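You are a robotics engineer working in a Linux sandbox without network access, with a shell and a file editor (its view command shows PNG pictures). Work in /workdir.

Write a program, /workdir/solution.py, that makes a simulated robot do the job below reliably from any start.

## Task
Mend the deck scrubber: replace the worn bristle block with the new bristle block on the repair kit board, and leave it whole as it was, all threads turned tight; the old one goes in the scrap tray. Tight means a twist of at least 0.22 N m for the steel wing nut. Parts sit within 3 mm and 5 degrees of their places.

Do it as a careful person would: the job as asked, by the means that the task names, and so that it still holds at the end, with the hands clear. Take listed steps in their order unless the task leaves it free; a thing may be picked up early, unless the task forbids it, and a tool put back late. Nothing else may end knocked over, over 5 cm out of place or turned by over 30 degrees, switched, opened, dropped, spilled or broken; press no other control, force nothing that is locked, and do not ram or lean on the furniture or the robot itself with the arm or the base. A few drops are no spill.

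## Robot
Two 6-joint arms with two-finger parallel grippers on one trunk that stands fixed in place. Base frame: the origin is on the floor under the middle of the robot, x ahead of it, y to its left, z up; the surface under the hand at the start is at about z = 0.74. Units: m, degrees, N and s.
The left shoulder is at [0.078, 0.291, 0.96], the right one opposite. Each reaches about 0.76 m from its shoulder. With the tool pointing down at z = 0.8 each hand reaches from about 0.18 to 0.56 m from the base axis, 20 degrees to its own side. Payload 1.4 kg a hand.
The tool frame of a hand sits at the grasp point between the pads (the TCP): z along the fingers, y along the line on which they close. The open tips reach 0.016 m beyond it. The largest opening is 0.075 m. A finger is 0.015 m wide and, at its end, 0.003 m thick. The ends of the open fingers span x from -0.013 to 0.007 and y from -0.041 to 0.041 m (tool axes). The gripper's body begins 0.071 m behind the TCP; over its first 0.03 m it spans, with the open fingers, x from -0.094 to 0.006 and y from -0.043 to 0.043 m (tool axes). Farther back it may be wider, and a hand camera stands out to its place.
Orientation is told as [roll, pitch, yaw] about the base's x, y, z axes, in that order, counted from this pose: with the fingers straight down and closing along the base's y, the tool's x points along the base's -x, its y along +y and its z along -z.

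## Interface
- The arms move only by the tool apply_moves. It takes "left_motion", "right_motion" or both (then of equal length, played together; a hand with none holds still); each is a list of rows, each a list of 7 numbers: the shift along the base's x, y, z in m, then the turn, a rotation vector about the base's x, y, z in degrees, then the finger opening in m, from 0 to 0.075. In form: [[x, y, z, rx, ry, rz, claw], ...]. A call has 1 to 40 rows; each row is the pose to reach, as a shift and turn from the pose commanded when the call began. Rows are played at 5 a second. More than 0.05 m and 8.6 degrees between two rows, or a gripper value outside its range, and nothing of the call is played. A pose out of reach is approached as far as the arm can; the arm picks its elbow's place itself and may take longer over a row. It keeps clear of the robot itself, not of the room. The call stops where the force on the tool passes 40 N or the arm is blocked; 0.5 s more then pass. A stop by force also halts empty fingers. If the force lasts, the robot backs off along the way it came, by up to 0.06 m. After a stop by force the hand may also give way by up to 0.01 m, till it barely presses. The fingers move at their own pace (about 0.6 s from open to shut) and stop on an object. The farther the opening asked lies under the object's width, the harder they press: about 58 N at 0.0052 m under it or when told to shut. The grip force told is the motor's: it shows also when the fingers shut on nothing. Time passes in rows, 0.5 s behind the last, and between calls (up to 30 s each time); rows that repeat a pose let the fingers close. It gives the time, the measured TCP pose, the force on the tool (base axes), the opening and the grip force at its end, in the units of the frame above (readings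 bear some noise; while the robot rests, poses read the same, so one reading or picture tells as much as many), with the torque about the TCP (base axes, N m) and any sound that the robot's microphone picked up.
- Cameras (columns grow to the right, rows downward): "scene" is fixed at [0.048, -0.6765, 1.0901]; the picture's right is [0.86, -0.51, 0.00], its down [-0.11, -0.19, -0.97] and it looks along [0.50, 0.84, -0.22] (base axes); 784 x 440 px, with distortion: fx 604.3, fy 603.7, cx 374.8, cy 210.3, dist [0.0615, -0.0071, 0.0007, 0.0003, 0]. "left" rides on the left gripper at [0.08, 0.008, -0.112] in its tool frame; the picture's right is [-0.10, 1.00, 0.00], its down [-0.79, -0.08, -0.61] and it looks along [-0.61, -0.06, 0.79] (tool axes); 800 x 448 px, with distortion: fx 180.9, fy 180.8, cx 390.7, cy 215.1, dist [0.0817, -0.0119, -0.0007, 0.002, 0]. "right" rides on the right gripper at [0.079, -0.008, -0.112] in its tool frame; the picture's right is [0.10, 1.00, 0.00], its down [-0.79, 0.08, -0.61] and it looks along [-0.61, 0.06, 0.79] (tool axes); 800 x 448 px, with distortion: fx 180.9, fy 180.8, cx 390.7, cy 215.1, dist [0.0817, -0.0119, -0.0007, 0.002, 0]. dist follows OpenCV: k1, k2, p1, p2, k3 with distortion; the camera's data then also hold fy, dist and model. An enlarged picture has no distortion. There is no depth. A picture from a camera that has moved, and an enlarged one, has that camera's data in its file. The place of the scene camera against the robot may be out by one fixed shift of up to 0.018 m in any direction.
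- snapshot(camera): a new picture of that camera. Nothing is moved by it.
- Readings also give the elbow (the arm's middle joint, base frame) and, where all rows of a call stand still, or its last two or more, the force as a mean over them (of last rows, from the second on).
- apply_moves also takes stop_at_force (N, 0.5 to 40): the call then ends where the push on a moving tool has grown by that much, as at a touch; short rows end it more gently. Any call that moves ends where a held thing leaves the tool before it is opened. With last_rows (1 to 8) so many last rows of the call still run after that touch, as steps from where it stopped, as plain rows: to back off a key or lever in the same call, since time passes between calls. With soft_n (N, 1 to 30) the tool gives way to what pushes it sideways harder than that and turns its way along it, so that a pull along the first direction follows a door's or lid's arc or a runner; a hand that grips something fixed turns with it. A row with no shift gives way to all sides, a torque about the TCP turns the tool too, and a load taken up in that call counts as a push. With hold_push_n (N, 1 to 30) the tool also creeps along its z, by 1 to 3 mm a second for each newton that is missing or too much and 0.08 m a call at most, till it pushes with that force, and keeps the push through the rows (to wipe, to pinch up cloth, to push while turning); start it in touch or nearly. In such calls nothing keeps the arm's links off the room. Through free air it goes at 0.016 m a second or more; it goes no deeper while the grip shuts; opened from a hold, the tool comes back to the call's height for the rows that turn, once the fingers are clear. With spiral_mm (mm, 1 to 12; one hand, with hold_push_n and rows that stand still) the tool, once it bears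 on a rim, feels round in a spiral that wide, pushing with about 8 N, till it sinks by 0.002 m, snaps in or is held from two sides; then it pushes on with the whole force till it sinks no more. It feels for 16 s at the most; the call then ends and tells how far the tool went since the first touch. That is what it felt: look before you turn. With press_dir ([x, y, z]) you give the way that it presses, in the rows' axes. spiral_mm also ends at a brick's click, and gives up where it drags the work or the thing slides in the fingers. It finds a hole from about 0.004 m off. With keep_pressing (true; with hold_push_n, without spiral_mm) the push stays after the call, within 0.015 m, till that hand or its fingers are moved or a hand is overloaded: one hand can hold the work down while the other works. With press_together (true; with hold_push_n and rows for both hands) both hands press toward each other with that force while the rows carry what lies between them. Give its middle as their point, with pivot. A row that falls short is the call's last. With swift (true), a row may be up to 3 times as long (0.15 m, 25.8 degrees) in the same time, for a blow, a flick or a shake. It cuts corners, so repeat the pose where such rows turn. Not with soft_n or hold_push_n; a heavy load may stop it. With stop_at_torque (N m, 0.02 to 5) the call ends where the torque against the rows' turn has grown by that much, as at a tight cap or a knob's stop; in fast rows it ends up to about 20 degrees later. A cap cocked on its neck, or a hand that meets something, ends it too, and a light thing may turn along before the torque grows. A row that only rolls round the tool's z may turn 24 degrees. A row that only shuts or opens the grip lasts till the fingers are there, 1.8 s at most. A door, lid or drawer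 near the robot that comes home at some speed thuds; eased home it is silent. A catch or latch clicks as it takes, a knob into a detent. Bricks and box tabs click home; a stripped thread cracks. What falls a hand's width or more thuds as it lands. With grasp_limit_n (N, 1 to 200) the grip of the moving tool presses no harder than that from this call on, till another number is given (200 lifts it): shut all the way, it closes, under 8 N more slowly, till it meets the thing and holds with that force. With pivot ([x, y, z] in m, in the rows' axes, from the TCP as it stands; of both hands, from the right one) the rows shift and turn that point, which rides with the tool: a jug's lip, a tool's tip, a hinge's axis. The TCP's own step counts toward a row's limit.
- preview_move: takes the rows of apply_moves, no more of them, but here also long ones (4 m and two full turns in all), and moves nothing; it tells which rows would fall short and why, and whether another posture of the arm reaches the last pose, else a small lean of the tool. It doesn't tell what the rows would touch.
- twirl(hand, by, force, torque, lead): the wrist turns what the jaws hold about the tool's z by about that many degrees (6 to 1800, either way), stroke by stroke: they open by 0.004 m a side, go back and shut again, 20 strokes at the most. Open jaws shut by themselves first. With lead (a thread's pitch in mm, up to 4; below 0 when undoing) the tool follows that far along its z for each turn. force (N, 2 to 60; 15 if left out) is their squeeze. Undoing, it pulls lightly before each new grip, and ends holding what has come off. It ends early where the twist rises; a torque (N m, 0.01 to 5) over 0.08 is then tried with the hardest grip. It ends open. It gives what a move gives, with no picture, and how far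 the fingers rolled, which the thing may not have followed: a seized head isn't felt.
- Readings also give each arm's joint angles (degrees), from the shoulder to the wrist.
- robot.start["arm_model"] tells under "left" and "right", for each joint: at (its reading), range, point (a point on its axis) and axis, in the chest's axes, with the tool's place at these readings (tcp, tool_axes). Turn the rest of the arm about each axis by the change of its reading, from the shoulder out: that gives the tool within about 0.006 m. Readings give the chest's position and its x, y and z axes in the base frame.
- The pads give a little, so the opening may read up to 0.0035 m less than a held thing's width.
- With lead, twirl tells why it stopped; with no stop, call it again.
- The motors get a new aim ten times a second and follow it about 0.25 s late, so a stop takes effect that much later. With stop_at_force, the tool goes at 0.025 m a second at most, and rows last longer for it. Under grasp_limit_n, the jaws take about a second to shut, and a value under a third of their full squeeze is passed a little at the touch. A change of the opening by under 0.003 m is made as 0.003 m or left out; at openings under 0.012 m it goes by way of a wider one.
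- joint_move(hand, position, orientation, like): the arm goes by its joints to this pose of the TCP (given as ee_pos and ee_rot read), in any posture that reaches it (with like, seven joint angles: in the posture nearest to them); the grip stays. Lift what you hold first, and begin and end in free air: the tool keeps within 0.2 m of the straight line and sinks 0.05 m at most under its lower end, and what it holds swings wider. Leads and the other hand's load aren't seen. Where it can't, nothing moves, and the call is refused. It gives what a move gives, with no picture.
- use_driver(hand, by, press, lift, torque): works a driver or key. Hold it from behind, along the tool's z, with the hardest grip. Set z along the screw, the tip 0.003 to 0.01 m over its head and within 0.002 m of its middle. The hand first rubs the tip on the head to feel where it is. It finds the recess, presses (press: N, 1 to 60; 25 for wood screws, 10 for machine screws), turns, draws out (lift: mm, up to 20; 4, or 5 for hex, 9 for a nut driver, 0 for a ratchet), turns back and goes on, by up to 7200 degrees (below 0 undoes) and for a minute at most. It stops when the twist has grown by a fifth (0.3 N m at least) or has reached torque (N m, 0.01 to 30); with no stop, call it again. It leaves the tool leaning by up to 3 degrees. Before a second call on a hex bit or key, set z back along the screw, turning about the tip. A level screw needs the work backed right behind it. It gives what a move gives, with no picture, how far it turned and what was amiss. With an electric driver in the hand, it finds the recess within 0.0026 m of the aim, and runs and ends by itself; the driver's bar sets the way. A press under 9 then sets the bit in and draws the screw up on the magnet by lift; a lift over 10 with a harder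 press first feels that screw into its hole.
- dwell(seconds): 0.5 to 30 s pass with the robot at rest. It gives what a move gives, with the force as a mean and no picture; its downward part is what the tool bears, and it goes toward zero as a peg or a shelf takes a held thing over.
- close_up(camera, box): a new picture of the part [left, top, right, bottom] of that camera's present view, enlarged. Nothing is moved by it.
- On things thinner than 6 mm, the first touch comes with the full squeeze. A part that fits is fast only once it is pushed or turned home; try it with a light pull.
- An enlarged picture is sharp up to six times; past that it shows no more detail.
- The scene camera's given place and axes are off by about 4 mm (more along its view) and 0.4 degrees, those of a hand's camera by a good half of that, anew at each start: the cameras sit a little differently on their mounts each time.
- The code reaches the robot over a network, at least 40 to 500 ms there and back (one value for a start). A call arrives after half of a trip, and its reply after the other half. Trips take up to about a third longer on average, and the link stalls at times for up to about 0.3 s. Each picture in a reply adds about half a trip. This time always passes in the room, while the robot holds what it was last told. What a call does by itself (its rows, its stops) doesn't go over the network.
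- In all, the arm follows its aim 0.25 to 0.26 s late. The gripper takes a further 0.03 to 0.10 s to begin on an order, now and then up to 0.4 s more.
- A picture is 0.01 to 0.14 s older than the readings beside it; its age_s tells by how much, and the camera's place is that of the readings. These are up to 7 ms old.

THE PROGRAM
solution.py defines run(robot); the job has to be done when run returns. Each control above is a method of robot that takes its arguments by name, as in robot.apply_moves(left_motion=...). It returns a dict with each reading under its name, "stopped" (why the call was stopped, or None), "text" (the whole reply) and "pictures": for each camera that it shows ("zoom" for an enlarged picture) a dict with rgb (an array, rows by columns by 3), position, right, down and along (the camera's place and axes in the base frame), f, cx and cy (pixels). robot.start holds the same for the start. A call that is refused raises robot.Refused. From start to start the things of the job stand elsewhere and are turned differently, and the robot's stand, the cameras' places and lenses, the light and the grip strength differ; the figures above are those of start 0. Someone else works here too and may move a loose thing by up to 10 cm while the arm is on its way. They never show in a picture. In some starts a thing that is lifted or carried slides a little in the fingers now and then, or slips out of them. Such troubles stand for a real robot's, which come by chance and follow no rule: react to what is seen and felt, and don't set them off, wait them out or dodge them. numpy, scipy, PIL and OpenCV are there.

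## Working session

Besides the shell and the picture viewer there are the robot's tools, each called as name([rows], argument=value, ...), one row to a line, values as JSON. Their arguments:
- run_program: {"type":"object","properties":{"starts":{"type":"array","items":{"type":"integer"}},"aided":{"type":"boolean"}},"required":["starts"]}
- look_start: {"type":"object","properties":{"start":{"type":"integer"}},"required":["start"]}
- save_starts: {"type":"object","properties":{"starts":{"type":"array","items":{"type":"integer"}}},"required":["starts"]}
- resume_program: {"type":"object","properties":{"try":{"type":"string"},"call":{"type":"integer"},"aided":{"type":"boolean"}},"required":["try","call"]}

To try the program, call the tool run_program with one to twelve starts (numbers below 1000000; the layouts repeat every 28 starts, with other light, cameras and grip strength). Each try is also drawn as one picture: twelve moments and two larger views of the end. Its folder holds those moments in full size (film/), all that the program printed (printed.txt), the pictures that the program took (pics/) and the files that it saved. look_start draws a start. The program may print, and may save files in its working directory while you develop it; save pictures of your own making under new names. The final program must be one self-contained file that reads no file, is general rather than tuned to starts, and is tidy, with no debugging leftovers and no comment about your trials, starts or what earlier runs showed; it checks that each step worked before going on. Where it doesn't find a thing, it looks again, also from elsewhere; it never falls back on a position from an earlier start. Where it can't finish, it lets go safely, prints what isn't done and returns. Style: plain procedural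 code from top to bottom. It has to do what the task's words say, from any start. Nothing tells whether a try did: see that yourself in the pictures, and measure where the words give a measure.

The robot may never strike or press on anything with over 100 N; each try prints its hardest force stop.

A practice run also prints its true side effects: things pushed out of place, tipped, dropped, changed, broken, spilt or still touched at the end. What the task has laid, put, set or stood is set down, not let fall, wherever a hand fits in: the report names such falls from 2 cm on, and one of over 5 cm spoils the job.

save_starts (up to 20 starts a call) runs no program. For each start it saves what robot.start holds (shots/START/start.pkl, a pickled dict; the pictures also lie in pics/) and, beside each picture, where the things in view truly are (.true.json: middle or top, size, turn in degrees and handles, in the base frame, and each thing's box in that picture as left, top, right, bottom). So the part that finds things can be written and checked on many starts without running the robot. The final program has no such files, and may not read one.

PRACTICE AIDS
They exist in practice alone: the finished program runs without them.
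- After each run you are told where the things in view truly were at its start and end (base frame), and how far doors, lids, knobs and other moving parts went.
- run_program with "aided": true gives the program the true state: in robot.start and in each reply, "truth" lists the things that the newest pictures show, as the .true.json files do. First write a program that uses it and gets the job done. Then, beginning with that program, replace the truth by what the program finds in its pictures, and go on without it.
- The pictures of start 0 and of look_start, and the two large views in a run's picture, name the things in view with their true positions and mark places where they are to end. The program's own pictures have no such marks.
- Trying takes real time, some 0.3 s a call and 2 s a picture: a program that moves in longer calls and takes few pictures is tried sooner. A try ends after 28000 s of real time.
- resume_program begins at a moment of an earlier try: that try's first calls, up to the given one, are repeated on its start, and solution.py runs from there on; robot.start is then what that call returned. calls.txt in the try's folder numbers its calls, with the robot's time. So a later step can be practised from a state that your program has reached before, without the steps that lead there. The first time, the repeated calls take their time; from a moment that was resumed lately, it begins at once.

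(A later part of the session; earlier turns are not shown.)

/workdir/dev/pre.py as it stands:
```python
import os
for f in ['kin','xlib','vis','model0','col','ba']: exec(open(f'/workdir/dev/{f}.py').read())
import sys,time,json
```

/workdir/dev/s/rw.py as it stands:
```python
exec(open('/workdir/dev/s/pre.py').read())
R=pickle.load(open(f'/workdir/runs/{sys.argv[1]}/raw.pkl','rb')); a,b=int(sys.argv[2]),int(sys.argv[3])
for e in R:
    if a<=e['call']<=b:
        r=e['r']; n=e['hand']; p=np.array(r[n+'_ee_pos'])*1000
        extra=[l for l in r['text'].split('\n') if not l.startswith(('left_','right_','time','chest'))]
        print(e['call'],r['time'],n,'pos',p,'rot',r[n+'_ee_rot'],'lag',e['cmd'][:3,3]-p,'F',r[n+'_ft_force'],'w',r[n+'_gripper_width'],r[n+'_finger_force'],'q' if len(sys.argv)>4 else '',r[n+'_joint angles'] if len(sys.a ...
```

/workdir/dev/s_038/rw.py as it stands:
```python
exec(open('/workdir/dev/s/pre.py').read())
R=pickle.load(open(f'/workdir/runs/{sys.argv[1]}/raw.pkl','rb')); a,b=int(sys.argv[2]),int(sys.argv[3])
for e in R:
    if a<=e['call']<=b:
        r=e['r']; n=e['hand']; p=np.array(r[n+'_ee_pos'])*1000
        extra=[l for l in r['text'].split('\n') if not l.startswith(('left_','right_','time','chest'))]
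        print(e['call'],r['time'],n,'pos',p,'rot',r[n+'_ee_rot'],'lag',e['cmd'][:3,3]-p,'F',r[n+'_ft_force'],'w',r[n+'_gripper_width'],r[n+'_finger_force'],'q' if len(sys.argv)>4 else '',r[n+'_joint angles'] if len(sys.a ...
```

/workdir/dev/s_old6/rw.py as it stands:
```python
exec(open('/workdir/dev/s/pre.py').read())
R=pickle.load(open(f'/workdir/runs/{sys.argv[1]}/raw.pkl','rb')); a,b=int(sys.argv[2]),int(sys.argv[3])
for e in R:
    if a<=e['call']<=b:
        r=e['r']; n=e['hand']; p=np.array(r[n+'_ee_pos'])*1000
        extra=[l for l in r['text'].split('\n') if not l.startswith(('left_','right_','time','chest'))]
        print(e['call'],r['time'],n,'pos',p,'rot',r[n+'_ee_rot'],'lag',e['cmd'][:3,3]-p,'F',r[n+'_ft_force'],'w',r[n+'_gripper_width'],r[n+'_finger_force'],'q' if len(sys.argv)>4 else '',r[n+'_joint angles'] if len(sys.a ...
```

run_program(starts=[21,37,3,17,39,12,32,33,45,41,44,48])

```text
start 21: the program ran to its end; ended at 1045 s after 753 calls; force stops 0; side effects: none; picture: runs/039_start21/film.png
truly, at the start (base frame, m): bristle block middle [0.51, 0.134, 0.787], turned -90.0 degrees; bristle block middle [0.51, 0.078, 0.787], turned -90.0 degrees; bristle block middle [0.562, -0.224, 0.775], turned 55.0 degrees; bristle block middle [0.51, -0.034, 0.787], turned -90.0 degrees; clamp bar middle [0.476, 0.05, 0.772], turned -90.0 degrees; steel wing nut middle [0.476, 0.05, 0.788], turned -90.0 degrees; worn bristle block middle [0.51, 0.022, 0.778], turned -90.0 degrees; scrap top [0.505, 0.285, 0.753], turned -90.0 degrees; scrap tray middle [0.505, 0.285, 0.763], turned -90.0 degrees; scrubber holder middle [0.497, 0.05, 0.769], turned -90.0 degrees; repair kit board middle [0.49, 0.05, 0.747], turned -90.0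 degrees
truly, at the end (base frame, m): bristle block middle [0.51, 0.135, 0.787], turned -90.0 degrees; bristle block middle [0.509, 0.079, 0.787], turned -91.0 degrees; bristle block middle [0.509, 0.022, 0.787], turned -90.0 degrees; bristle block middle [0.509, -0.033, 0.787], turned -90.0 degrees; clamp bar middle [0.475, 0.05, 0.772], turned -90.0 degrees; steel wing nut middle [0.476, 0.051, 0.788], turned 10.0 degrees; worn bristle block middle [0.509, 0.281, 0.77], turned -87.0 degrees; scrap top [0.505, 0.285, 0.753], turned -90.0 degrees; scrap tray middle [0.505, 0.285, 0.763], turned -90.0 degrees; blue work t-shirt middle [0.457, -0.553, 0.784], its own corners (two of the hem, then the upper outer ends) [[0.466, -0.647, 0.743], [0.439, -0.543, 0.742], [0.586, -0.634, 0.752], [0.398, -0.622, 0.741]], the middle of its top edge [0.49, -0.443, 0.745], 12% lying open; scrubber holder middle [0.497, 0.051, 0.769], turned -90.0 degrees; repair kit board middle [0.49, 0.05, 0.747], turned -90.0 degrees

start 37: the program ran to its end; ended at 16 s after 8 calls; force stops 0; side effects: none; picture: runs/039_start37/film.png
truly, at the start (base frame, m): bristle block middle [0.407, 0.101, 0.787], turned -45.0 degrees; bristle block middle [0.447, 0.062, 0.787], turned -45.0 degrees; bristle block middle [0.571, -0.132, 0.775], turned -157.0 degrees; bristle block middle [0.526, -0.017, 0.787], turned -45.0 degrees; clamp bar middle [0.443, 0.018, 0.772], turned -45.0 degrees; steel wing nut middle [0.443, 0.018, 0.788], turned -45.0 degrees; worn bristle block middle [0.486, 0.022, 0.778], turned -45.0 degrees; scrap top [0.297, 0.205, 0.753], turned -45.0 degrees; scrap tray middle [0.297, 0.205, 0.763], turned -45.0 degrees; scrubber holder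 middle [0.458, 0.033, 0.769], turned -45.0 degrees; repair kit board middle [0.453, 0.028, 0.747], turned -45.0 degrees
truly, at the end (base frame, m): bristle block middle [0.407, 0.101, 0.787], turned -45.0 degrees; bristle block middle [0.447, 0.062, 0.787], turned -45.0 degrees; bristle block middle [0.571, -0.132, 0.775], turned -157.0 degrees; bristle block middle [0.526, -0.017, 0.787], turned -45.0 degrees; clamp bar middle [0.443, 0.018, 0.772], turned -45.0 degrees; steel wing nut middle [0.443, 0.018, 0.788], turned -45.0 degrees; worn bristle block middle [0.486, 0.022, 0.778], turned -45.0 degrees; scrap top [0.297, 0.205, 0.753], turned -45.0 degrees; scrap tray middle [0.297, 0.205, 0.763], turned -45.0 degrees; scrubber holder middle [0.458, 0.033, 0.769], turned -45.0 degrees; repair kit board middle [0.453, 0.028, 0.747], turned -45.0 degrees
Not done, because the left hand does not get where it has to go: take nut off, take bar off, scrap worn block, fit new block, put bar back, put nut back.

start 3: the program ran to its end; ended at 1161 s after 770 calls; force stops 0; side effects: none; picture: runs/039_start3/film.png
truly, at the start (base frame, m): bristle block middle [0.407, 0.102, 0.787], turned -45.0 degrees; bristle block middle [0.447, 0.062, 0.787], turned -45.0 degrees; bristle block middle [0.623, -0.164, 0.775], turned 2.0 degrees; bristle block middle [0.526, -0.017, 0.787], turned -45.0 degrees; clamp bar middle [0.443, 0.018, 0.772], turned -45.0 degrees; steel wing nut middle [0.443, 0.018, 0.788], turned -45.0 degrees; worn bristle block middle [0.486, 0.022, 0.778], turned -45.0 degrees; scrap top [0.297, 0.205, 0.753], turned -45.0 degrees; scrap tray middle [0.297, 0.205, 0.763], turned -45.0 degrees; scrubber holder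 middle [0.458, 0.034, 0.769], turned -45.0 degrees; repair kit board middle [0.453, 0.028, 0.747], turned -45.0 degrees
truly, at the end (base frame, m): bristle block middle [0.408, 0.102, 0.787], turned -45.0 degrees; bristle block middle [0.446, 0.062, 0.787], turned -46.0 degrees; bristle block middle [0.486, 0.022, 0.787], turned -45.0 degrees; bristle block middle [0.525, -0.018, 0.787], turned -45.0 degrees; clamp bar middle [0.443, 0.017, 0.772], turned -45.0 degrees; steel wing nut middle [0.442, 0.018, 0.788], turned 57.0 degrees; worn bristle block middle [0.294, 0.204, 0.77], turned -45.0 degrees; scrap top [0.297, 0.205, 0.753], turned -45.0 degrees; scrap tray middle [0.297, 0.205, 0.763], turned -45.0 degrees; scrubber holder middle [0.458, 0.033, 0.769], turned -45.0 degrees; repair kit board middle [0.452, 0.028, 0.747], turned -45.0 degrees

start 17: the program ran to its end; ended at 1062 s after 739 calls; force stops 0; side effects: none; picture: runs/039_start17/film.png
truly, at the start (base frame, m): bristle block middle [0.407, 0.102, 0.787], turned -45.0 degrees; bristle block middle [0.447, 0.062, 0.787], turned -45.0 degrees; bristle block middle [0.589, -0.146, 0.775], turned -10.0 degrees; bristle block middle [0.526, -0.017, 0.787], turned -45.0 degrees; clamp bar middle [0.443, 0.018, 0.772], turned -45.0 degrees; steel wing nut middle [0.443, 0.018, 0.788], turned -45.0 degrees; worn bristle block middle [0.486, 0.022, 0.778], turned -45.0 degrees; scrap top [0.297, 0.205, 0.753], turned -45.0 degrees; scrap tray middle [0.297, 0.205, 0.763], turned -45.0 degrees; scrubber holder middle [0.458, 0.034, 0.769], turned -45.0 degrees; repair kit board middle [0.453, 0.028, 0.747], turned -45.0 degrees
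truly, at the end (base frame, m): bristle block middle [0.408, 0.103, 0.787], turned -45.0 degrees; bristle block middle [0.447, 0.064, 0.787], turned -46.0 degrees; bristle block middle [0.487, 0.023, 0.787], turned -45.0 degrees; bristle block middle [0.526, -0.017, 0.787], turned -46.0 degrees; clamp bar middle [0.444, 0.019, 0.772], turned -46.0 degrees; steel wing nut middle [0.443, 0.019, 0.788], turned 57.0 degrees; worn bristle block middle [0.292, 0.206, 0.77], turned -45.0 degrees; scrap top [0.298, 0.206, 0.753], turned -45.0 degrees; scrap tray middle [0.298, 0.206, 0.763], turned -45.0 degrees; scrubber holder middle [0.458, 0.035, 0.769], turned -45.0 degrees; repair kit board middle [0.453, 0.029, 0.747], turned -45.0 degrees

start 39: the program ran to its end; ended at 1040 s after 688 calls; force stops 0; side effects: none; picture: runs/039_start39/film.png
truly, at the start (base frame, m): bristle block middle [0.407, 0.101, 0.787], turned -45.0 degrees; bristle block middle [0.447, 0.062, 0.787], turned -45.0 degrees; bristle block middle [0.643, -0.168, 0.775], turned -67.0 degrees; bristle block middle [0.526, -0.017, 0.787], turned -45.0 degrees; clamp bar middle [0.443, 0.018, 0.772], turned -45.0 degrees; steel wing nut middle [0.443, 0.018, 0.788], turned -45.0 degrees; worn bristle block middle [0.486, 0.022, 0.778], turned -45.0 degrees; scrap top [0.297, 0.205, 0.753], turned -45.0 degrees; scrap tray middle [0.297, 0.205, 0.763], turned -45.0 degrees; scrubber holder middle [0.458, 0.033, 0.769], turned -45.0 degrees; repair kit board middle [0.453, 0.028, 0.747], turned -45.0 degrees
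truly, at the end (base frame, m): bristle block middle [0.407, 0.103, 0.787], turned -45.0 degrees; bristle block middle [0.446, 0.063, 0.787], turned -46.0 degrees; bristle block middle [0.486, 0.022, 0.787], turned -45.0 degrees; bristle block middle [0.525, -0.017, 0.787], turned -45.0 degrees; clamp bar middle [0.442, 0.018, 0.772], turned -46.0 degrees; steel wing nut middle [0.442, 0.019, 0.788], turned 30.0 degrees; worn bristle block middle [0.294, 0.206, 0.77], turned -45.0 degrees; scrap top [0.297, 0.205, 0.753], turned -45.0 degrees; scrap tray middle [0.297, 0.205, 0.763], turned -45.0 degrees; scrubber holder middle [0.457, 0.034, 0.769], turned -45.0 degrees; repair kit board middle [0.452, 0.028, 0.747], turned -45.0 degrees

start 12: the program ran to its end; ended at 1086 s after 760 calls; force stops 1, the hardest at 40 N; side effects: none; picture: runs/039_start12/film.png
truly, at the start (base frame, m): bristle block middle [0.51, 0.134, 0.787], turned -90.0 degrees; bristle block middle [0.51, 0.078, 0.787], turned -90.0 degrees; bristle block middle [0.518, -0.201, 0.775], turned 115.0 degrees; bristle block middle [0.51, -0.034, 0.787], turned -90.0 degrees; clamp bar middle [0.476, 0.05, 0.772], turned -90.0 degrees; steel wing nut middle [0.476, 0.05, 0.788], turned -90.0 degrees; worn bristle block middle [0.51, 0.022, 0.778], turned -90.0 degrees; scrap top [0.505, 0.285, 0.753], turned -90.0 degrees; scrubber holder middle [0.497, 0.05, 0.769], turned -90.0 degrees; repair kit board middle [0.49, 0.05, 0.747], turned -90.0 degrees; scrap tray middle [0.505, 0.285, 0.763], turned -90.0 degrees
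truly, at the end (base frame, m): bristle block middle [0.51, 0.134, 0.787], turned -90.0 degrees; bristle block middle [0.51, 0.078, 0.787], turned -91.0 degrees; bristle block middle [0.51, 0.021, 0.787], turned -91.0 degrees; bristle block middle [0.509, -0.034, 0.787], turned -90.0 degrees; clamp bar middle [0.476, 0.049, 0.772], turned -90.0 degrees; steel wing nut middle [0.476, 0.05, 0.788], turned 12.0 degrees; worn bristle block middle [0.505, 0.284, 0.77], turned -87.0 degrees; scrap top [0.505, 0.285, 0.753], turned -90.0 degrees; scrap tray middle [0.505, 0.285, 0.763], turned -90.0 degrees; blue work t-shirt middle [0.457, -0.553, 0.784], its own corners (two of the hem, then the upper outer ends) [[0.466, -0.647, 0.743], [0.439, -0.543, 0.742], [0.586, -0.634, 0.752], [0.398, -0.622, 0.741]], the middle of its top edge [0.49, -0.443, 0.745], 12% lying open; scrubber holder middle [0.497, 0.05, 0.769], turned -90.0 degrees; repair kit board middle [0.49, 0.05, 0.747], turned -90.0 degrees

start 32: the program ran to its end; ended at 22 s after 14 calls; force stops 0; side effects: none; picture: runs/039_start32/film.png
truly, at the start (base frame, m): bristle block middle [0.407, 0.102, 0.787], turned -45.0 degrees; bristle block middle [0.447, 0.062, 0.787], turned -45.0 degrees; bristle block middle [0.594, -0.132, 0.775], turned 170.0 degrees; bristle block middle [0.526, -0.017, 0.787], turned -45.0 degrees; clamp bar middle [0.443, 0.018, 0.772], turned -45.0 degrees; steel wing nut middle [0.443, 0.018, 0.788], turned -45.0 degrees; worn bristle block middle [0.486, 0.022, 0.778], turned -45.0 degrees; scrap top [0.297, 0.205, 0.753], turned -45.0 degrees; scrap tray middle [0.297, 0.205, 0.763], turned -45.0 degrees; scrubber holder middle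 [0.458, 0.034, 0.769], turned -45.0 degrees; repair kit board middle [0.453, 0.028, 0.747], turned -45.0 degrees
truly, at the end (base frame, m): bristle block middle [0.407, 0.102, 0.787], turned -45.0 degrees; bristle block middle [0.447, 0.062, 0.787], turned -45.0 degrees; bristle block middle [0.594, -0.132, 0.775], turned 170.0 degrees; bristle block middle [0.526, -0.017, 0.787], turned -45.0 degrees; clamp bar middle [0.443, 0.018, 0.772], turned -45.0 degrees; steel wing nut middle [0.443, 0.018, 0.788], turned -45.0 degrees; worn bristle block middle [0.486, 0.022, 0.778], turned -45.0 degrees; scrap top [0.297, 0.205, 0.753], turned -45.0 degrees; scrap tray middle [0.297, 0.205, 0.763], turned -45.0 degrees; scrubber holder middle [0.458, 0.034, 0.769], turned -45.0 degrees; repair kit board middle [0.453, 0.028, 0.747], turned -45.0 degrees
Not done, because the right hand does not get where it has to go: take nut off, take bar off, scrap worn block, fit new block, put bar back, put nut back.

start 33: the program ran to its end; ended at 1058 s after 759 calls; force stops 0; side effects: none; picture: runs/039_start33/film.png
truly, at the start (base frame, m): bristle block middle [0.407, 0.102, 0.787], turned -45.0 degrees; bristle block middle [0.447, 0.062, 0.787], turned -45.0 degrees; bristle block middle [0.581, -0.135, 0.775], turned -85.0 degrees; bristle block middle [0.526, -0.017, 0.787], turned -45.0 degrees; clamp bar middle [0.443, 0.018, 0.772], turned -45.0 degrees; steel wing nut middle [0.443, 0.018, 0.788], turned -45.0 degrees; worn bristle block middle [0.486, 0.022, 0.778], turned -45.0 degrees; scrap top [0.297, 0.205, 0.753], turned -45.0 degrees; scrap tray middle [0.297, 0.205, 0.763], turned -45.0 degrees; scrubber holder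 middle [0.458, 0.034, 0.769], turned -45.0 degrees; repair kit board middle [0.453, 0.028, 0.747], turned -45.0 degrees
truly, at the end (base frame, m): bristle block middle [0.407, 0.101, 0.787], turned -45.0 degrees; bristle block middle [0.446, 0.062, 0.787], turned -46.0 degrees; bristle block middle [0.486, 0.021, 0.787], turned -45.0 degrees; bristle block middle [0.525, -0.018, 0.787], turned -45.0 degrees; clamp bar middle [0.443, 0.017, 0.772], turned -45.0 degrees; steel wing nut middle [0.442, 0.018, 0.788], turned 55.0 degrees; worn bristle block middle [0.291, 0.199, 0.77], turned -42.0 degrees; scrap top [0.297, 0.205, 0.753], turned -45.0 degrees; scrap tray middle [0.297, 0.205, 0.763], turned -45.0 degrees; scrubber holder middle [0.458, 0.033, 0.769], turned -45.0 degrees; repair kit board middle [0.452, 0.028, 0.747], turned -45.0 degrees

start 45: the program ran to its end; ended at 1126 s after 693 calls; force stops 0; side effects: none; picture: runs/039_start45/film.png
truly, at the start (base frame, m): bristle block middle [0.407, 0.101, 0.787], turned -45.0 degrees; bristle block middle [0.447, 0.062, 0.787], turned -45.0 degrees; bristle block middle [0.589, -0.146, 0.775], turned -11.0 degrees; bristle block middle [0.526, -0.017, 0.787], turned -45.0 degrees; clamp bar middle [0.443, 0.018, 0.772], turned -45.0 degrees; steel wing nut middle [0.443, 0.018, 0.788], turned -45.0 degrees; worn bristle block middle [0.486, 0.022, 0.778], turned -45.0 degrees; scrap top [0.297, 0.205, 0.753], turned -45.0 degrees; scrap tray middle [0.297, 0.205, 0.763], turned -45.0 degrees; scrubber holder middle [0.458, 0.033, 0.769], turned -45.0 degrees; repair kit board middle [0.453, 0.028, 0.747], turned -45.0 degrees
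truly, at the end (base frame, m): bristle block middle [0.408, 0.101, 0.787], turned -45.0 degrees; bristle block middle [0.446, 0.061, 0.787], turned -46.0 degrees; bristle block middle [0.487, 0.021, 0.787], turned -45.0 degrees; bristle block middle [0.526, -0.019, 0.787], turned -45.0 degrees; clamp bar middle [0.443, 0.016, 0.772], turned -45.0 degrees; steel wing nut middle [0.443, 0.017, 0.788], turned 31.0 degrees; worn bristle block middle [0.295, 0.209, 0.77], turned -44.0 degrees; scrap top [0.297, 0.205, 0.753], turned -45.0 degrees; scrap tray middle [0.297, 0.205, 0.763], turned -45.0 degrees; scrubber holder middle [0.458, 0.033, 0.769], turned -45.0 degrees; repair kit board middle [0.453, 0.028, 0.747], turned -45.0 degrees

start 41: the program ran to its end; ended at 26 s after 14 calls; force stops 0; side effects: none; picture: runs/039_start41/film.png
truly, at the start (base frame, m): bristle block middle [0.51, 0.134, 0.787], turned -90.0 degrees; bristle block middle [0.51, 0.078, 0.787], turned -90.0 degrees; bristle block middle [0.586, -0.182, 0.775], turned 124.0 degrees; bristle block middle [0.51, -0.034, 0.787], turned -90.0 degrees; clamp bar middle [0.476, 0.05, 0.772], turned -90.0 degrees; steel wing nut middle [0.476, 0.05, 0.788], turned -90.0 degrees; worn bristle block middle [0.51, 0.022, 0.778], turned -90.0 degrees; scrap top [0.505, 0.285, 0.753], turned -90.0 degrees; scrap tray middle [0.505, 0.285, 0.763], turned -90.0 degrees; scrubber holder middle [0.497, 0.05, 0.769], turned -90.0 degrees; repair kit board middle [0.49, 0.05, 0.747], turned -90.0 degrees; blue work t-shirt middle [0.457, -0.553, 0.784], its own corners (two of the hem, then the upper outer ends) [[0.466, -0.647, 0.743], [0.439, -0.543, 0.742], [0.586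, -0.634, 0.752], [0.398, -0.622, 0.741]], the middle of its top edge [0.49, -0.443, 0.745], 12% lying open
truly, at the end (base frame, m): bristle block middle [0.51, 0.134, 0.787], turned -90.0 degrees; bristle block middle [0.51, 0.078, 0.787], turned -90.0 degrees; bristle block middle [0.586, -0.182, 0.775], turned 124.0 degrees; bristle block middle [0.51, -0.034, 0.787], turned -90.0 degrees; clamp bar middle [0.476, 0.05, 0.772], turned -90.0 degrees; steel wing nut middle [0.476, 0.05, 0.788], turned -90.0 degrees; worn bristle block middle [0.51, 0.022, 0.778], turned -90.0 degrees; scrap top [0.505, 0.285, 0.753], turned -90.0 degrees; scrap tray middle [0.505, 0.285, 0.763], turned -90.0 degrees; blue work t-shirt middle [0.457, -0.553, 0.784], its own corners (two of the hem, then the upper outer ends) [[0.466, -0.647, 0.743], [0.439, -0.543, 0.742], [0.586, -0.634, 0.752], [0.398, -0.622, 0.741]], the middle of its top edge [0.49, -0.443, 0.745], 12% lying open; scrubber holder middle [0.497, 0.05, 0.769], turned -90.0 degrees; repair kit board middle [0.49, 0.05, 0.747], turned -90.0 degrees
Not done, because the right hand does not get where it has to go: take nut off, take bar off, scrap worn block, fit new block, put bar back, put nut back.

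start 44: the program ran to its end; ended at 15 s after 8 calls; force stops 0; side effects: none; picture: runs/039_start44/film.png
truly, at the start (base frame, m): bristle block middle [0.51, 0.134, 0.787], turned -90.0 degrees; bristle block middle [0.51, 0.078, 0.787], turned -90.0 degrees; bristle block middle [0.566, -0.185, 0.775], turned 51.0 degrees; bristle block middle [0.51, -0.034, 0.787], turned -90.0 degrees; clamp bar middle [0.476, 0.05, 0.772], turned -90.0 degrees; steel wing nut middle [0.476, 0.05, 0.788], turned -90.0 degrees; worn bristle block middle [0.51, 0.022, 0.778], turned -90.0 degrees; scrap top [0.505, 0.285, 0.753], turned -90.0 degrees; blue work t-shirt middle [0.457, -0.553, 0.784], its own corners (two of the hem, then the upper outer ends) [[0.466, -0.647, 0.743], [0.439, -0.543, 0.742], [0.586, -0.634, 0.752], [0.398, -0.622, 0.741]], the middle of its top edge [0.49, -0.443, 0.745], 12% lying open; scrubber holder middle [0.497, 0.05, 0.769], turned -90.0 degrees; repair kit board middle [0.49, 0.05, 0.747], turned -90.0 degrees; scrap tray middle [0.505, 0.285, 0.763], turned -90.0 degrees
truly, at the end (base frame, m): bristle block middle [0.51, 0.134, 0.787], turned -90.0 degrees; bristle block middle [0.51, 0.078, 0.787], turned -90.0 degrees; bristle block middle [0.566, -0.185, 0.775], turned 51.0 degrees; bristle block middle [0.51, -0.034, 0.787], turned -90.0 degrees; clamp bar middle [0.476, 0.05, 0.772], turned -90.0 degrees; steel wing nut middle [0.476, 0.05, 0.788], turned -90.0 degrees; worn bristle block middle [0.51, 0.022, 0.778], turned -90.0 degrees; scrap top [0.505, 0.285, 0.753], turned -90.0 degrees; scrap tray middle [0.505, 0.285, 0.763], turned -90.0 degrees; blue work t-shirt middle [0.457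, -0.553, 0.784], its own corners (two of the hem, then the upper outer ends) [[0.466, -0.647, 0.743], [0.439, -0.543, 0.742], [0.586, -0.634, 0.752], [0.398, -0.622, 0.741]], the middle of its top edge [0.49, -0.443, 0.745], 12% lying open; scrubber holder middle [0.497, 0.05, 0.769], turned -90.0 degrees; repair kit board middle [0.49, 0.05, 0.747], turned -90.0 degrees
Not done, because the left hand does not get where it has to go: take nut off, take bar off, scrap worn block, fit new block, put bar back, put nut back.

start 48: the program ran to its end; ended at 23 s after 14 calls; force stops 0; side effects: none; picture: runs/039_start48/film.png
truly, at the start (base frame, m): bristle block middle [0.407, 0.101, 0.787], turned -45.0 degrees; bristle block middle [0.447, 0.062, 0.787], turned -45.0 degrees; bristle block middle [0.551, -0.124, 0.775], turned -136.0 degrees; bristle block middle [0.526, -0.017, 0.787], turned -45.0 degrees; clamp bar middle [0.443, 0.018, 0.772], turned -45.0 degrees; steel wing nut middle [0.443, 0.018, 0.788], turned -45.0 degrees; worn bristle block middle [0.486, 0.022, 0.778], turned -45.0 degrees; scrap top [0.297, 0.205, 0.753], turned -45.0 degrees; scrap tray middle [0.297, 0.205, 0.763], turned -45.0 degrees; scrubber holder middle [0.458, 0.033, 0.769], turned -45.0 degrees; repair kit board middle [0.453, 0.028, 0.747], turned -45.0 degrees
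truly, at the end (base frame, m): bristle block middle [0.407, 0.101, 0.787], turned -45.0 degrees; bristle block middle [0.447, 0.062, 0.787], turned -45.0 degrees; bristle block middle [0.551, -0.124, 0.775], turned -136.0 degrees; bristle block middle [0.526, -0.017, 0.787], turned -45.0 degrees; clamp bar middle [0.443, 0.018, 0.772], turned -45.0 degrees; steel wing nut middle [0.443, 0.018, 0.788], turned -45.0 degrees; worn bristle block middle [0.486, 0.022, 0.778], turned -45.0 degrees; scrap top [0.297, 0.205, 0.753], turned -45.0 degrees; scrap tray middle [0.297, 0.205, 0.763], turned -45.0 degrees; scrubber holder middle [0.458, 0.033, 0.769], turned -45.0 degrees; repair kit board middle [0.453, 0.028, 0.747], turned -45.0 degrees
Not done, because the right hand does not get where it has to go: take nut off, take bar off, scrap worn block, fit new block, put bar back, put nut back.
```

```bash
cd /workdir/dev/s; for r in 37 32 41 44 48; do echo == $r; cut -c1-420 /workdir/runs/039_start$r/notes.txt | grep -v '^      #'; done; python3 rw.py 039_start44 1 9 q;  python3 rw.py 039_start32 8 14 q; for r in 21 3 17 39 12 33 45; do echo == $r; grep -E "TROUBLE|GIVEN|BLOCKED|MISSED|MET|EVENT|brass|skipped" /workdir/runs/039_start$r/notes.txt | cut -c1-200; done
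```

```text
== 37
mount left [ 0.89 -1.99 -7.52  0.03 -0.   -0.  ] 0.37
BLOCKED [-18.18  11.3   -2.14   3.     4.92  -0.03] th: 0.075 right_finger_force: 0.1 right_joint angles: [-6.7, -6.6, 0.0, 111.0, 66.0, 89.2, -6.5] right_elbow: [0.0499, -0.299, 1.222] left joints allow a turn about the tool's z of: [0.0, -80.0] chest position: [0.0001, -0.0001, 0.9602] chest axes: [[1.0, 0.0, 0.0], [0.0, 1.0, 0.0], [0.0, 0.0, 1.0]]
GIVEN UP the left hand does not get where it has to go
== 32
mount left [-6.82  0.51  3.94 -0.07  0.    0.05] 0.34
holder left [442.  17. 749.] 46.0 0.39
look left [-2.77 -0.58 -0.96  0.38 -0.82 -1.33] [0.7 0.7 0.7] 654
brass [1.   0.   1.   0.98]
brass [1.   0.   1.   0.98]
mount right [ 0.34 -2.22  2.11 -0.01 -0.    0.  ] 0.32
BLOCKED [-26.98 -19.1   -3.84  -4.62   7.03  -0.22] per_width: 0.0751 right_finger_force: 0.1 right_joint angles: [35.7, 47.3, 0.0, 36.2, 80.1, 96.1, 35.0] right_elbow: [0.2339, -0.1749, 1.139] right joints allow a turn about the tool's z of: [80.0, 0.0] chest position: [0.0, -0.0, 0.96] chest axes: [[1.0, 0.0, 0.0], [0.0, 1.0, 0.0], [0.0, 0.0, 1.0]]
GIVEN UP the right hand does not get where it has to go
== 41
mount left [-3.37 -0.51  5.15  0.05 -0.   -0.05] 0.32
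holder left [482.  43. 749.] 0.0 0.61
look left [ 8.91 -4.98  0.35  0.29  2.16  2.39] [0.67 0.67 0.67] 549
brass [1. 0. 1. 1.]
brass [1. 0. 1. 1.]
mount right [-4.01  0.99  2.4  -0.09  0.01  0.07] 0.35
BLOCKED [-19.68 -13.7   -0.64  -3.2    5.11  -0.22] dth: 0.0749 right_finger_force: 0.0 right_joint angles: [35.7, 47.2, 0.0, 36.6, 81.9, 96.2, 35.1] right_elbow: [0.2339, -0.175, 1.1391] right joints allow a turn about the tool's z of: [80.0, 0.0] chest position: [-0.0001, 0.0001, 0.96] chest axes: [[1.0, 0.0, 0.0], [0.0, 1.0, 0.0], [0.0, 0.0, 1.0]]
GIVEN UP the right hand does not get where it has to go
== 44
mount left [ 0.85 -0.73 -0.81  0.02 -0.   -0.01] 0.31
BLOCKED [-19.48  11.6   -1.54   3.2    5.01   0.21] width: 0.075 right_finger_force: 0.0 right_joint angles: [-6.8, -7.0, 0.0, 111.3, 66.0, 88.7, -6.9] right_elbow: [0.048, -0.299, 1.2219] left joints allow a turn about the tool's z of: [0.0, -80.0] chest position: [0.0001, -0.0, 0.9598] chest axes: [[1.0, 0.0, 0.0], [0.0, 1.0, 0.0], [0.0, 0.0, 1.0]]
GIVEN UP the left hand does not get where it has to go
== 48
mount left [-1.78  0.35 -0.16  0.   -0.03  0.01] 0.31
holder left [449.   6. 749.] 42.0 0.36
look left [ 7.1  -8.54 -3.11  1.68  1.44  0.16] [0.62 0.63 0.63] 672
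brass [1. 0. 1. 1.]
brass [1. 0. 1. 1.]
mount right [-1.64 -0.76  2.47  0.12  0.02 -0.09] 0.32
BLOCKED [-25.88 -16.8   -3.44  -4.52   6.63  -0.18] th: 0.0749 right_finger_force: 0.1 right_joint angles: [35.6, 46.9, 0.0, 36.8, 80.1, 96.0, 35.0] right_elbow: [0.2329, -0.1759, 1.14] right joints allow a turn about the tool's z of: [80.0, 0.0] chest position: [-0.0001, 0.0002, 0.9599] chest axes: [[1.0, 0.0, 0.0], [0.0, 1.0, 0.0], [0.0, 0.0, 1.0]]
GIVEN UP the right hand does not get where it has to go
1 2.1 left pos [297.1 328.5 974.9] rot [0.2, -9.7, 0.3] lag [0.12 1.5  0.86] F [2.5, 0.6, 0.3] w 0.075 0.0 q [-6.3, -6.6, 0.0, 111.1, 65.9, 89.2, -5.9] left joints allow a turn about the tool's z of: [120.0, -130.0]
2 3.8 right pos [ 296.2 -329.9  975.6] rot [0.1, -9.9, 0.3] lag [ 1.02 -0.1   0.16] F [4.3, -2.0, 1.2] w 0.075 0.0 q [-6.8, -7.0, 0.0, 111.2, 66.0, 88.7, -7.0] right joints allow a turn about the tool's z of: [130.0, -120.0]
3 5.2 left pos [297.  328.7 974.8] rot [0.2, -9.7, 0.3] lag [0.22 1.3  0.96] F [1.8, 0.4, 0.8] w 0.075 0.0 q [-6.4, -6.6, 0.0, 111.1, 65.9, 89.2, -5.9] left joints allow a turn about the tool's z of: [120.0, -130.0]
4 7.5 left pos [401.7 189.9 961.8] rot [0.0, -24.8, -0.2] lag [ 1.54  0.1  -2.3 ] F [-0.8, 2.4, -0.6] w 0.075 0.0 q [19.4, 6.5, 0.0, 102.6, 47.3, 97.9, 17.6] left joints allow a turn about the tool's z of: [140.0, -100.0]
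6 10.5 left pos [441.7  18.4 982.3] rot [-3.3, -15.0, 0.5] lag [-19.48  11.6   -1.54] F [-7.2, 5.2, -5.9] w 0.075 0.1 q [35.5, 47.0, 0.0, 36.8, 82.0, 96.0, 34.8] left joints allow a turn about the tool's z of: [0.0, -80.0]
7 12.7 left pos [401.4 189.6 964.7] rot [0.3, -24.7, -0.1] lag [ 0.3  0.3 -2.9] F [4.4, -2.1, 0.5] w 0.075 0.2 q [19.6, 6.7, 0.0, 101.7, 48.4, 98.3, 17.9] left joints allow a turn about the tool's z of: [140.0, -100.0]
8 14.7 left pos [297.7 329.9 971.7] rot [-0.1, -10.4, 0.3] lag [-0.48  0.1   4.06] F [4.1, -0.6, 0.4] w 0.075 0.0 q [-6.9, -7.1, 0.0, 112.2, 64.5, 88.7, -6.5] left joints allow a turn about the tool's z of: [120.0, -130.0]
8 13.3 left pos [298.8 327.8 976.8] rot [-0.3, -10.1, 0.9] lag [-0.86 -0.47 -0.53] F [4.0, -0.1, 1.8] w 0.0751 0.0 q [-6.5, -6.6, 0.0, 110.7, 65.9, 88.7, -5.6] left joints allow a turn about the tool's z of: [120.0, -130.0]
9 14.5 right pos [ 296.1 -330.3  976. ] rot [-0.2, -9.6, -0.3] lag [ 1.12  0.3  -0.24] F [1.4, -0.4, -0.3] w 0.0751 0.0 q [-6.7, -6.7, 0.0, 110.9, 66.2, 89.1, -6.3] right joints allow a turn about the tool's z of: [130.0, -120.0]
10 16.3 right pos [ 400.7 -189.7  959.9] rot [0.1, -24.7, 0.2] lag [ 2.54 -0.3  -0.4 ] F [-2.8, -1.8, -1.8] w 0.0751 0.1 q [19.5, 6.4, 0.0, 103.0, 47.0, 97.8, 17.6] right joints allow a turn about the tool's z of: [100.0, -140.0]
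12 18.8 right pos [449.2 -10.9 984.6] rot [4.8, -17.0, -0.9] lag [-26.98 -19.1   -3.84] F [-8.6, -6.3, -6.9] w 0.0751 0.1 q [35.7, 47.3, 0.0, 36.2, 80.1, 96.1, 35.0] right joints allow a turn about the tool's z of: [80.0, 0.0]
13 20.6 right pos [ 401.5 -190.5  960.9] rot [0.2, -24.6, -0.1] lag [-0.8  0.8 -1. ] F [3.6, 1.5, 2.3] w 0.0751 0.1 q [19.2, 6.6, 0.0, 102.5, 47.5, 97.8, 17.7] right joints allow a turn about the tool's z of: [100.0, -140.0]
14 22.4 right pos [ 297.5 -330.   974.3] rot [-0.2, -10.1, 0.2] lag [-0.28  0.    1.46] F [1.6, 0.0, 0.6] w 0.0751 0.1 q [-6.6, -6.9, 0.0, 111.4, 65.4, 89.0, -6.7] right joints allow a turn about the tool's z of: [130.0, -120.0]
== 21
brass [1. 0. 1. 1.]
brass [1. 0. 1. 1.]
look skipped 169
== 3
brass [1.   0.   1.   0.99]
brass [1.   0.   1.   0.99]
look skipped 182
look skipped 168
look skipped 0
look skipped 0
TROUBLE the wing nut is not where it was 736.0
== 17
brass [1.  0.  1.  0.8]
brass [1.  0.  1.  0.8]
look skipped 175
look skipped 150
TROUBLE the new block is not home 556.7
TROUBLE the clamp bar is not in its place 652.4
TROUBLE the clamp bar is not in its place 687.5
== 39
brass [1. 0. 1. 1.]
brass [1. 0. 1. 1.]
look skipped 184
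look skipped 166
look skipped 0
look skipped 0
== 12
brass [1. 0. 1. 1.]
brass [1. 0. 1. 1.]
EVENT 72 99.9 None stopped in row 6 (left hand): the held thing left the tool; the commanded pose is now the measured one
EVENT 266 450.9 None stopped in row 1 (left hand): the force on the tool passed its limit at 40 N (the readings are from after the stop); the commanded pose is now the measured one
look skipped 0
look skipped 0
== 33
brass [1.   0.   1.   0.93]
brass [1.   0.   1.   0.93]
look skipped 168
look skipped 154
== 45
brass [1.   0.   1.   0.88]
brass [1.   0.   1.   0.88]
look skipped 186
look skipped 159
TROUBLE the new block is not home 601.4
```

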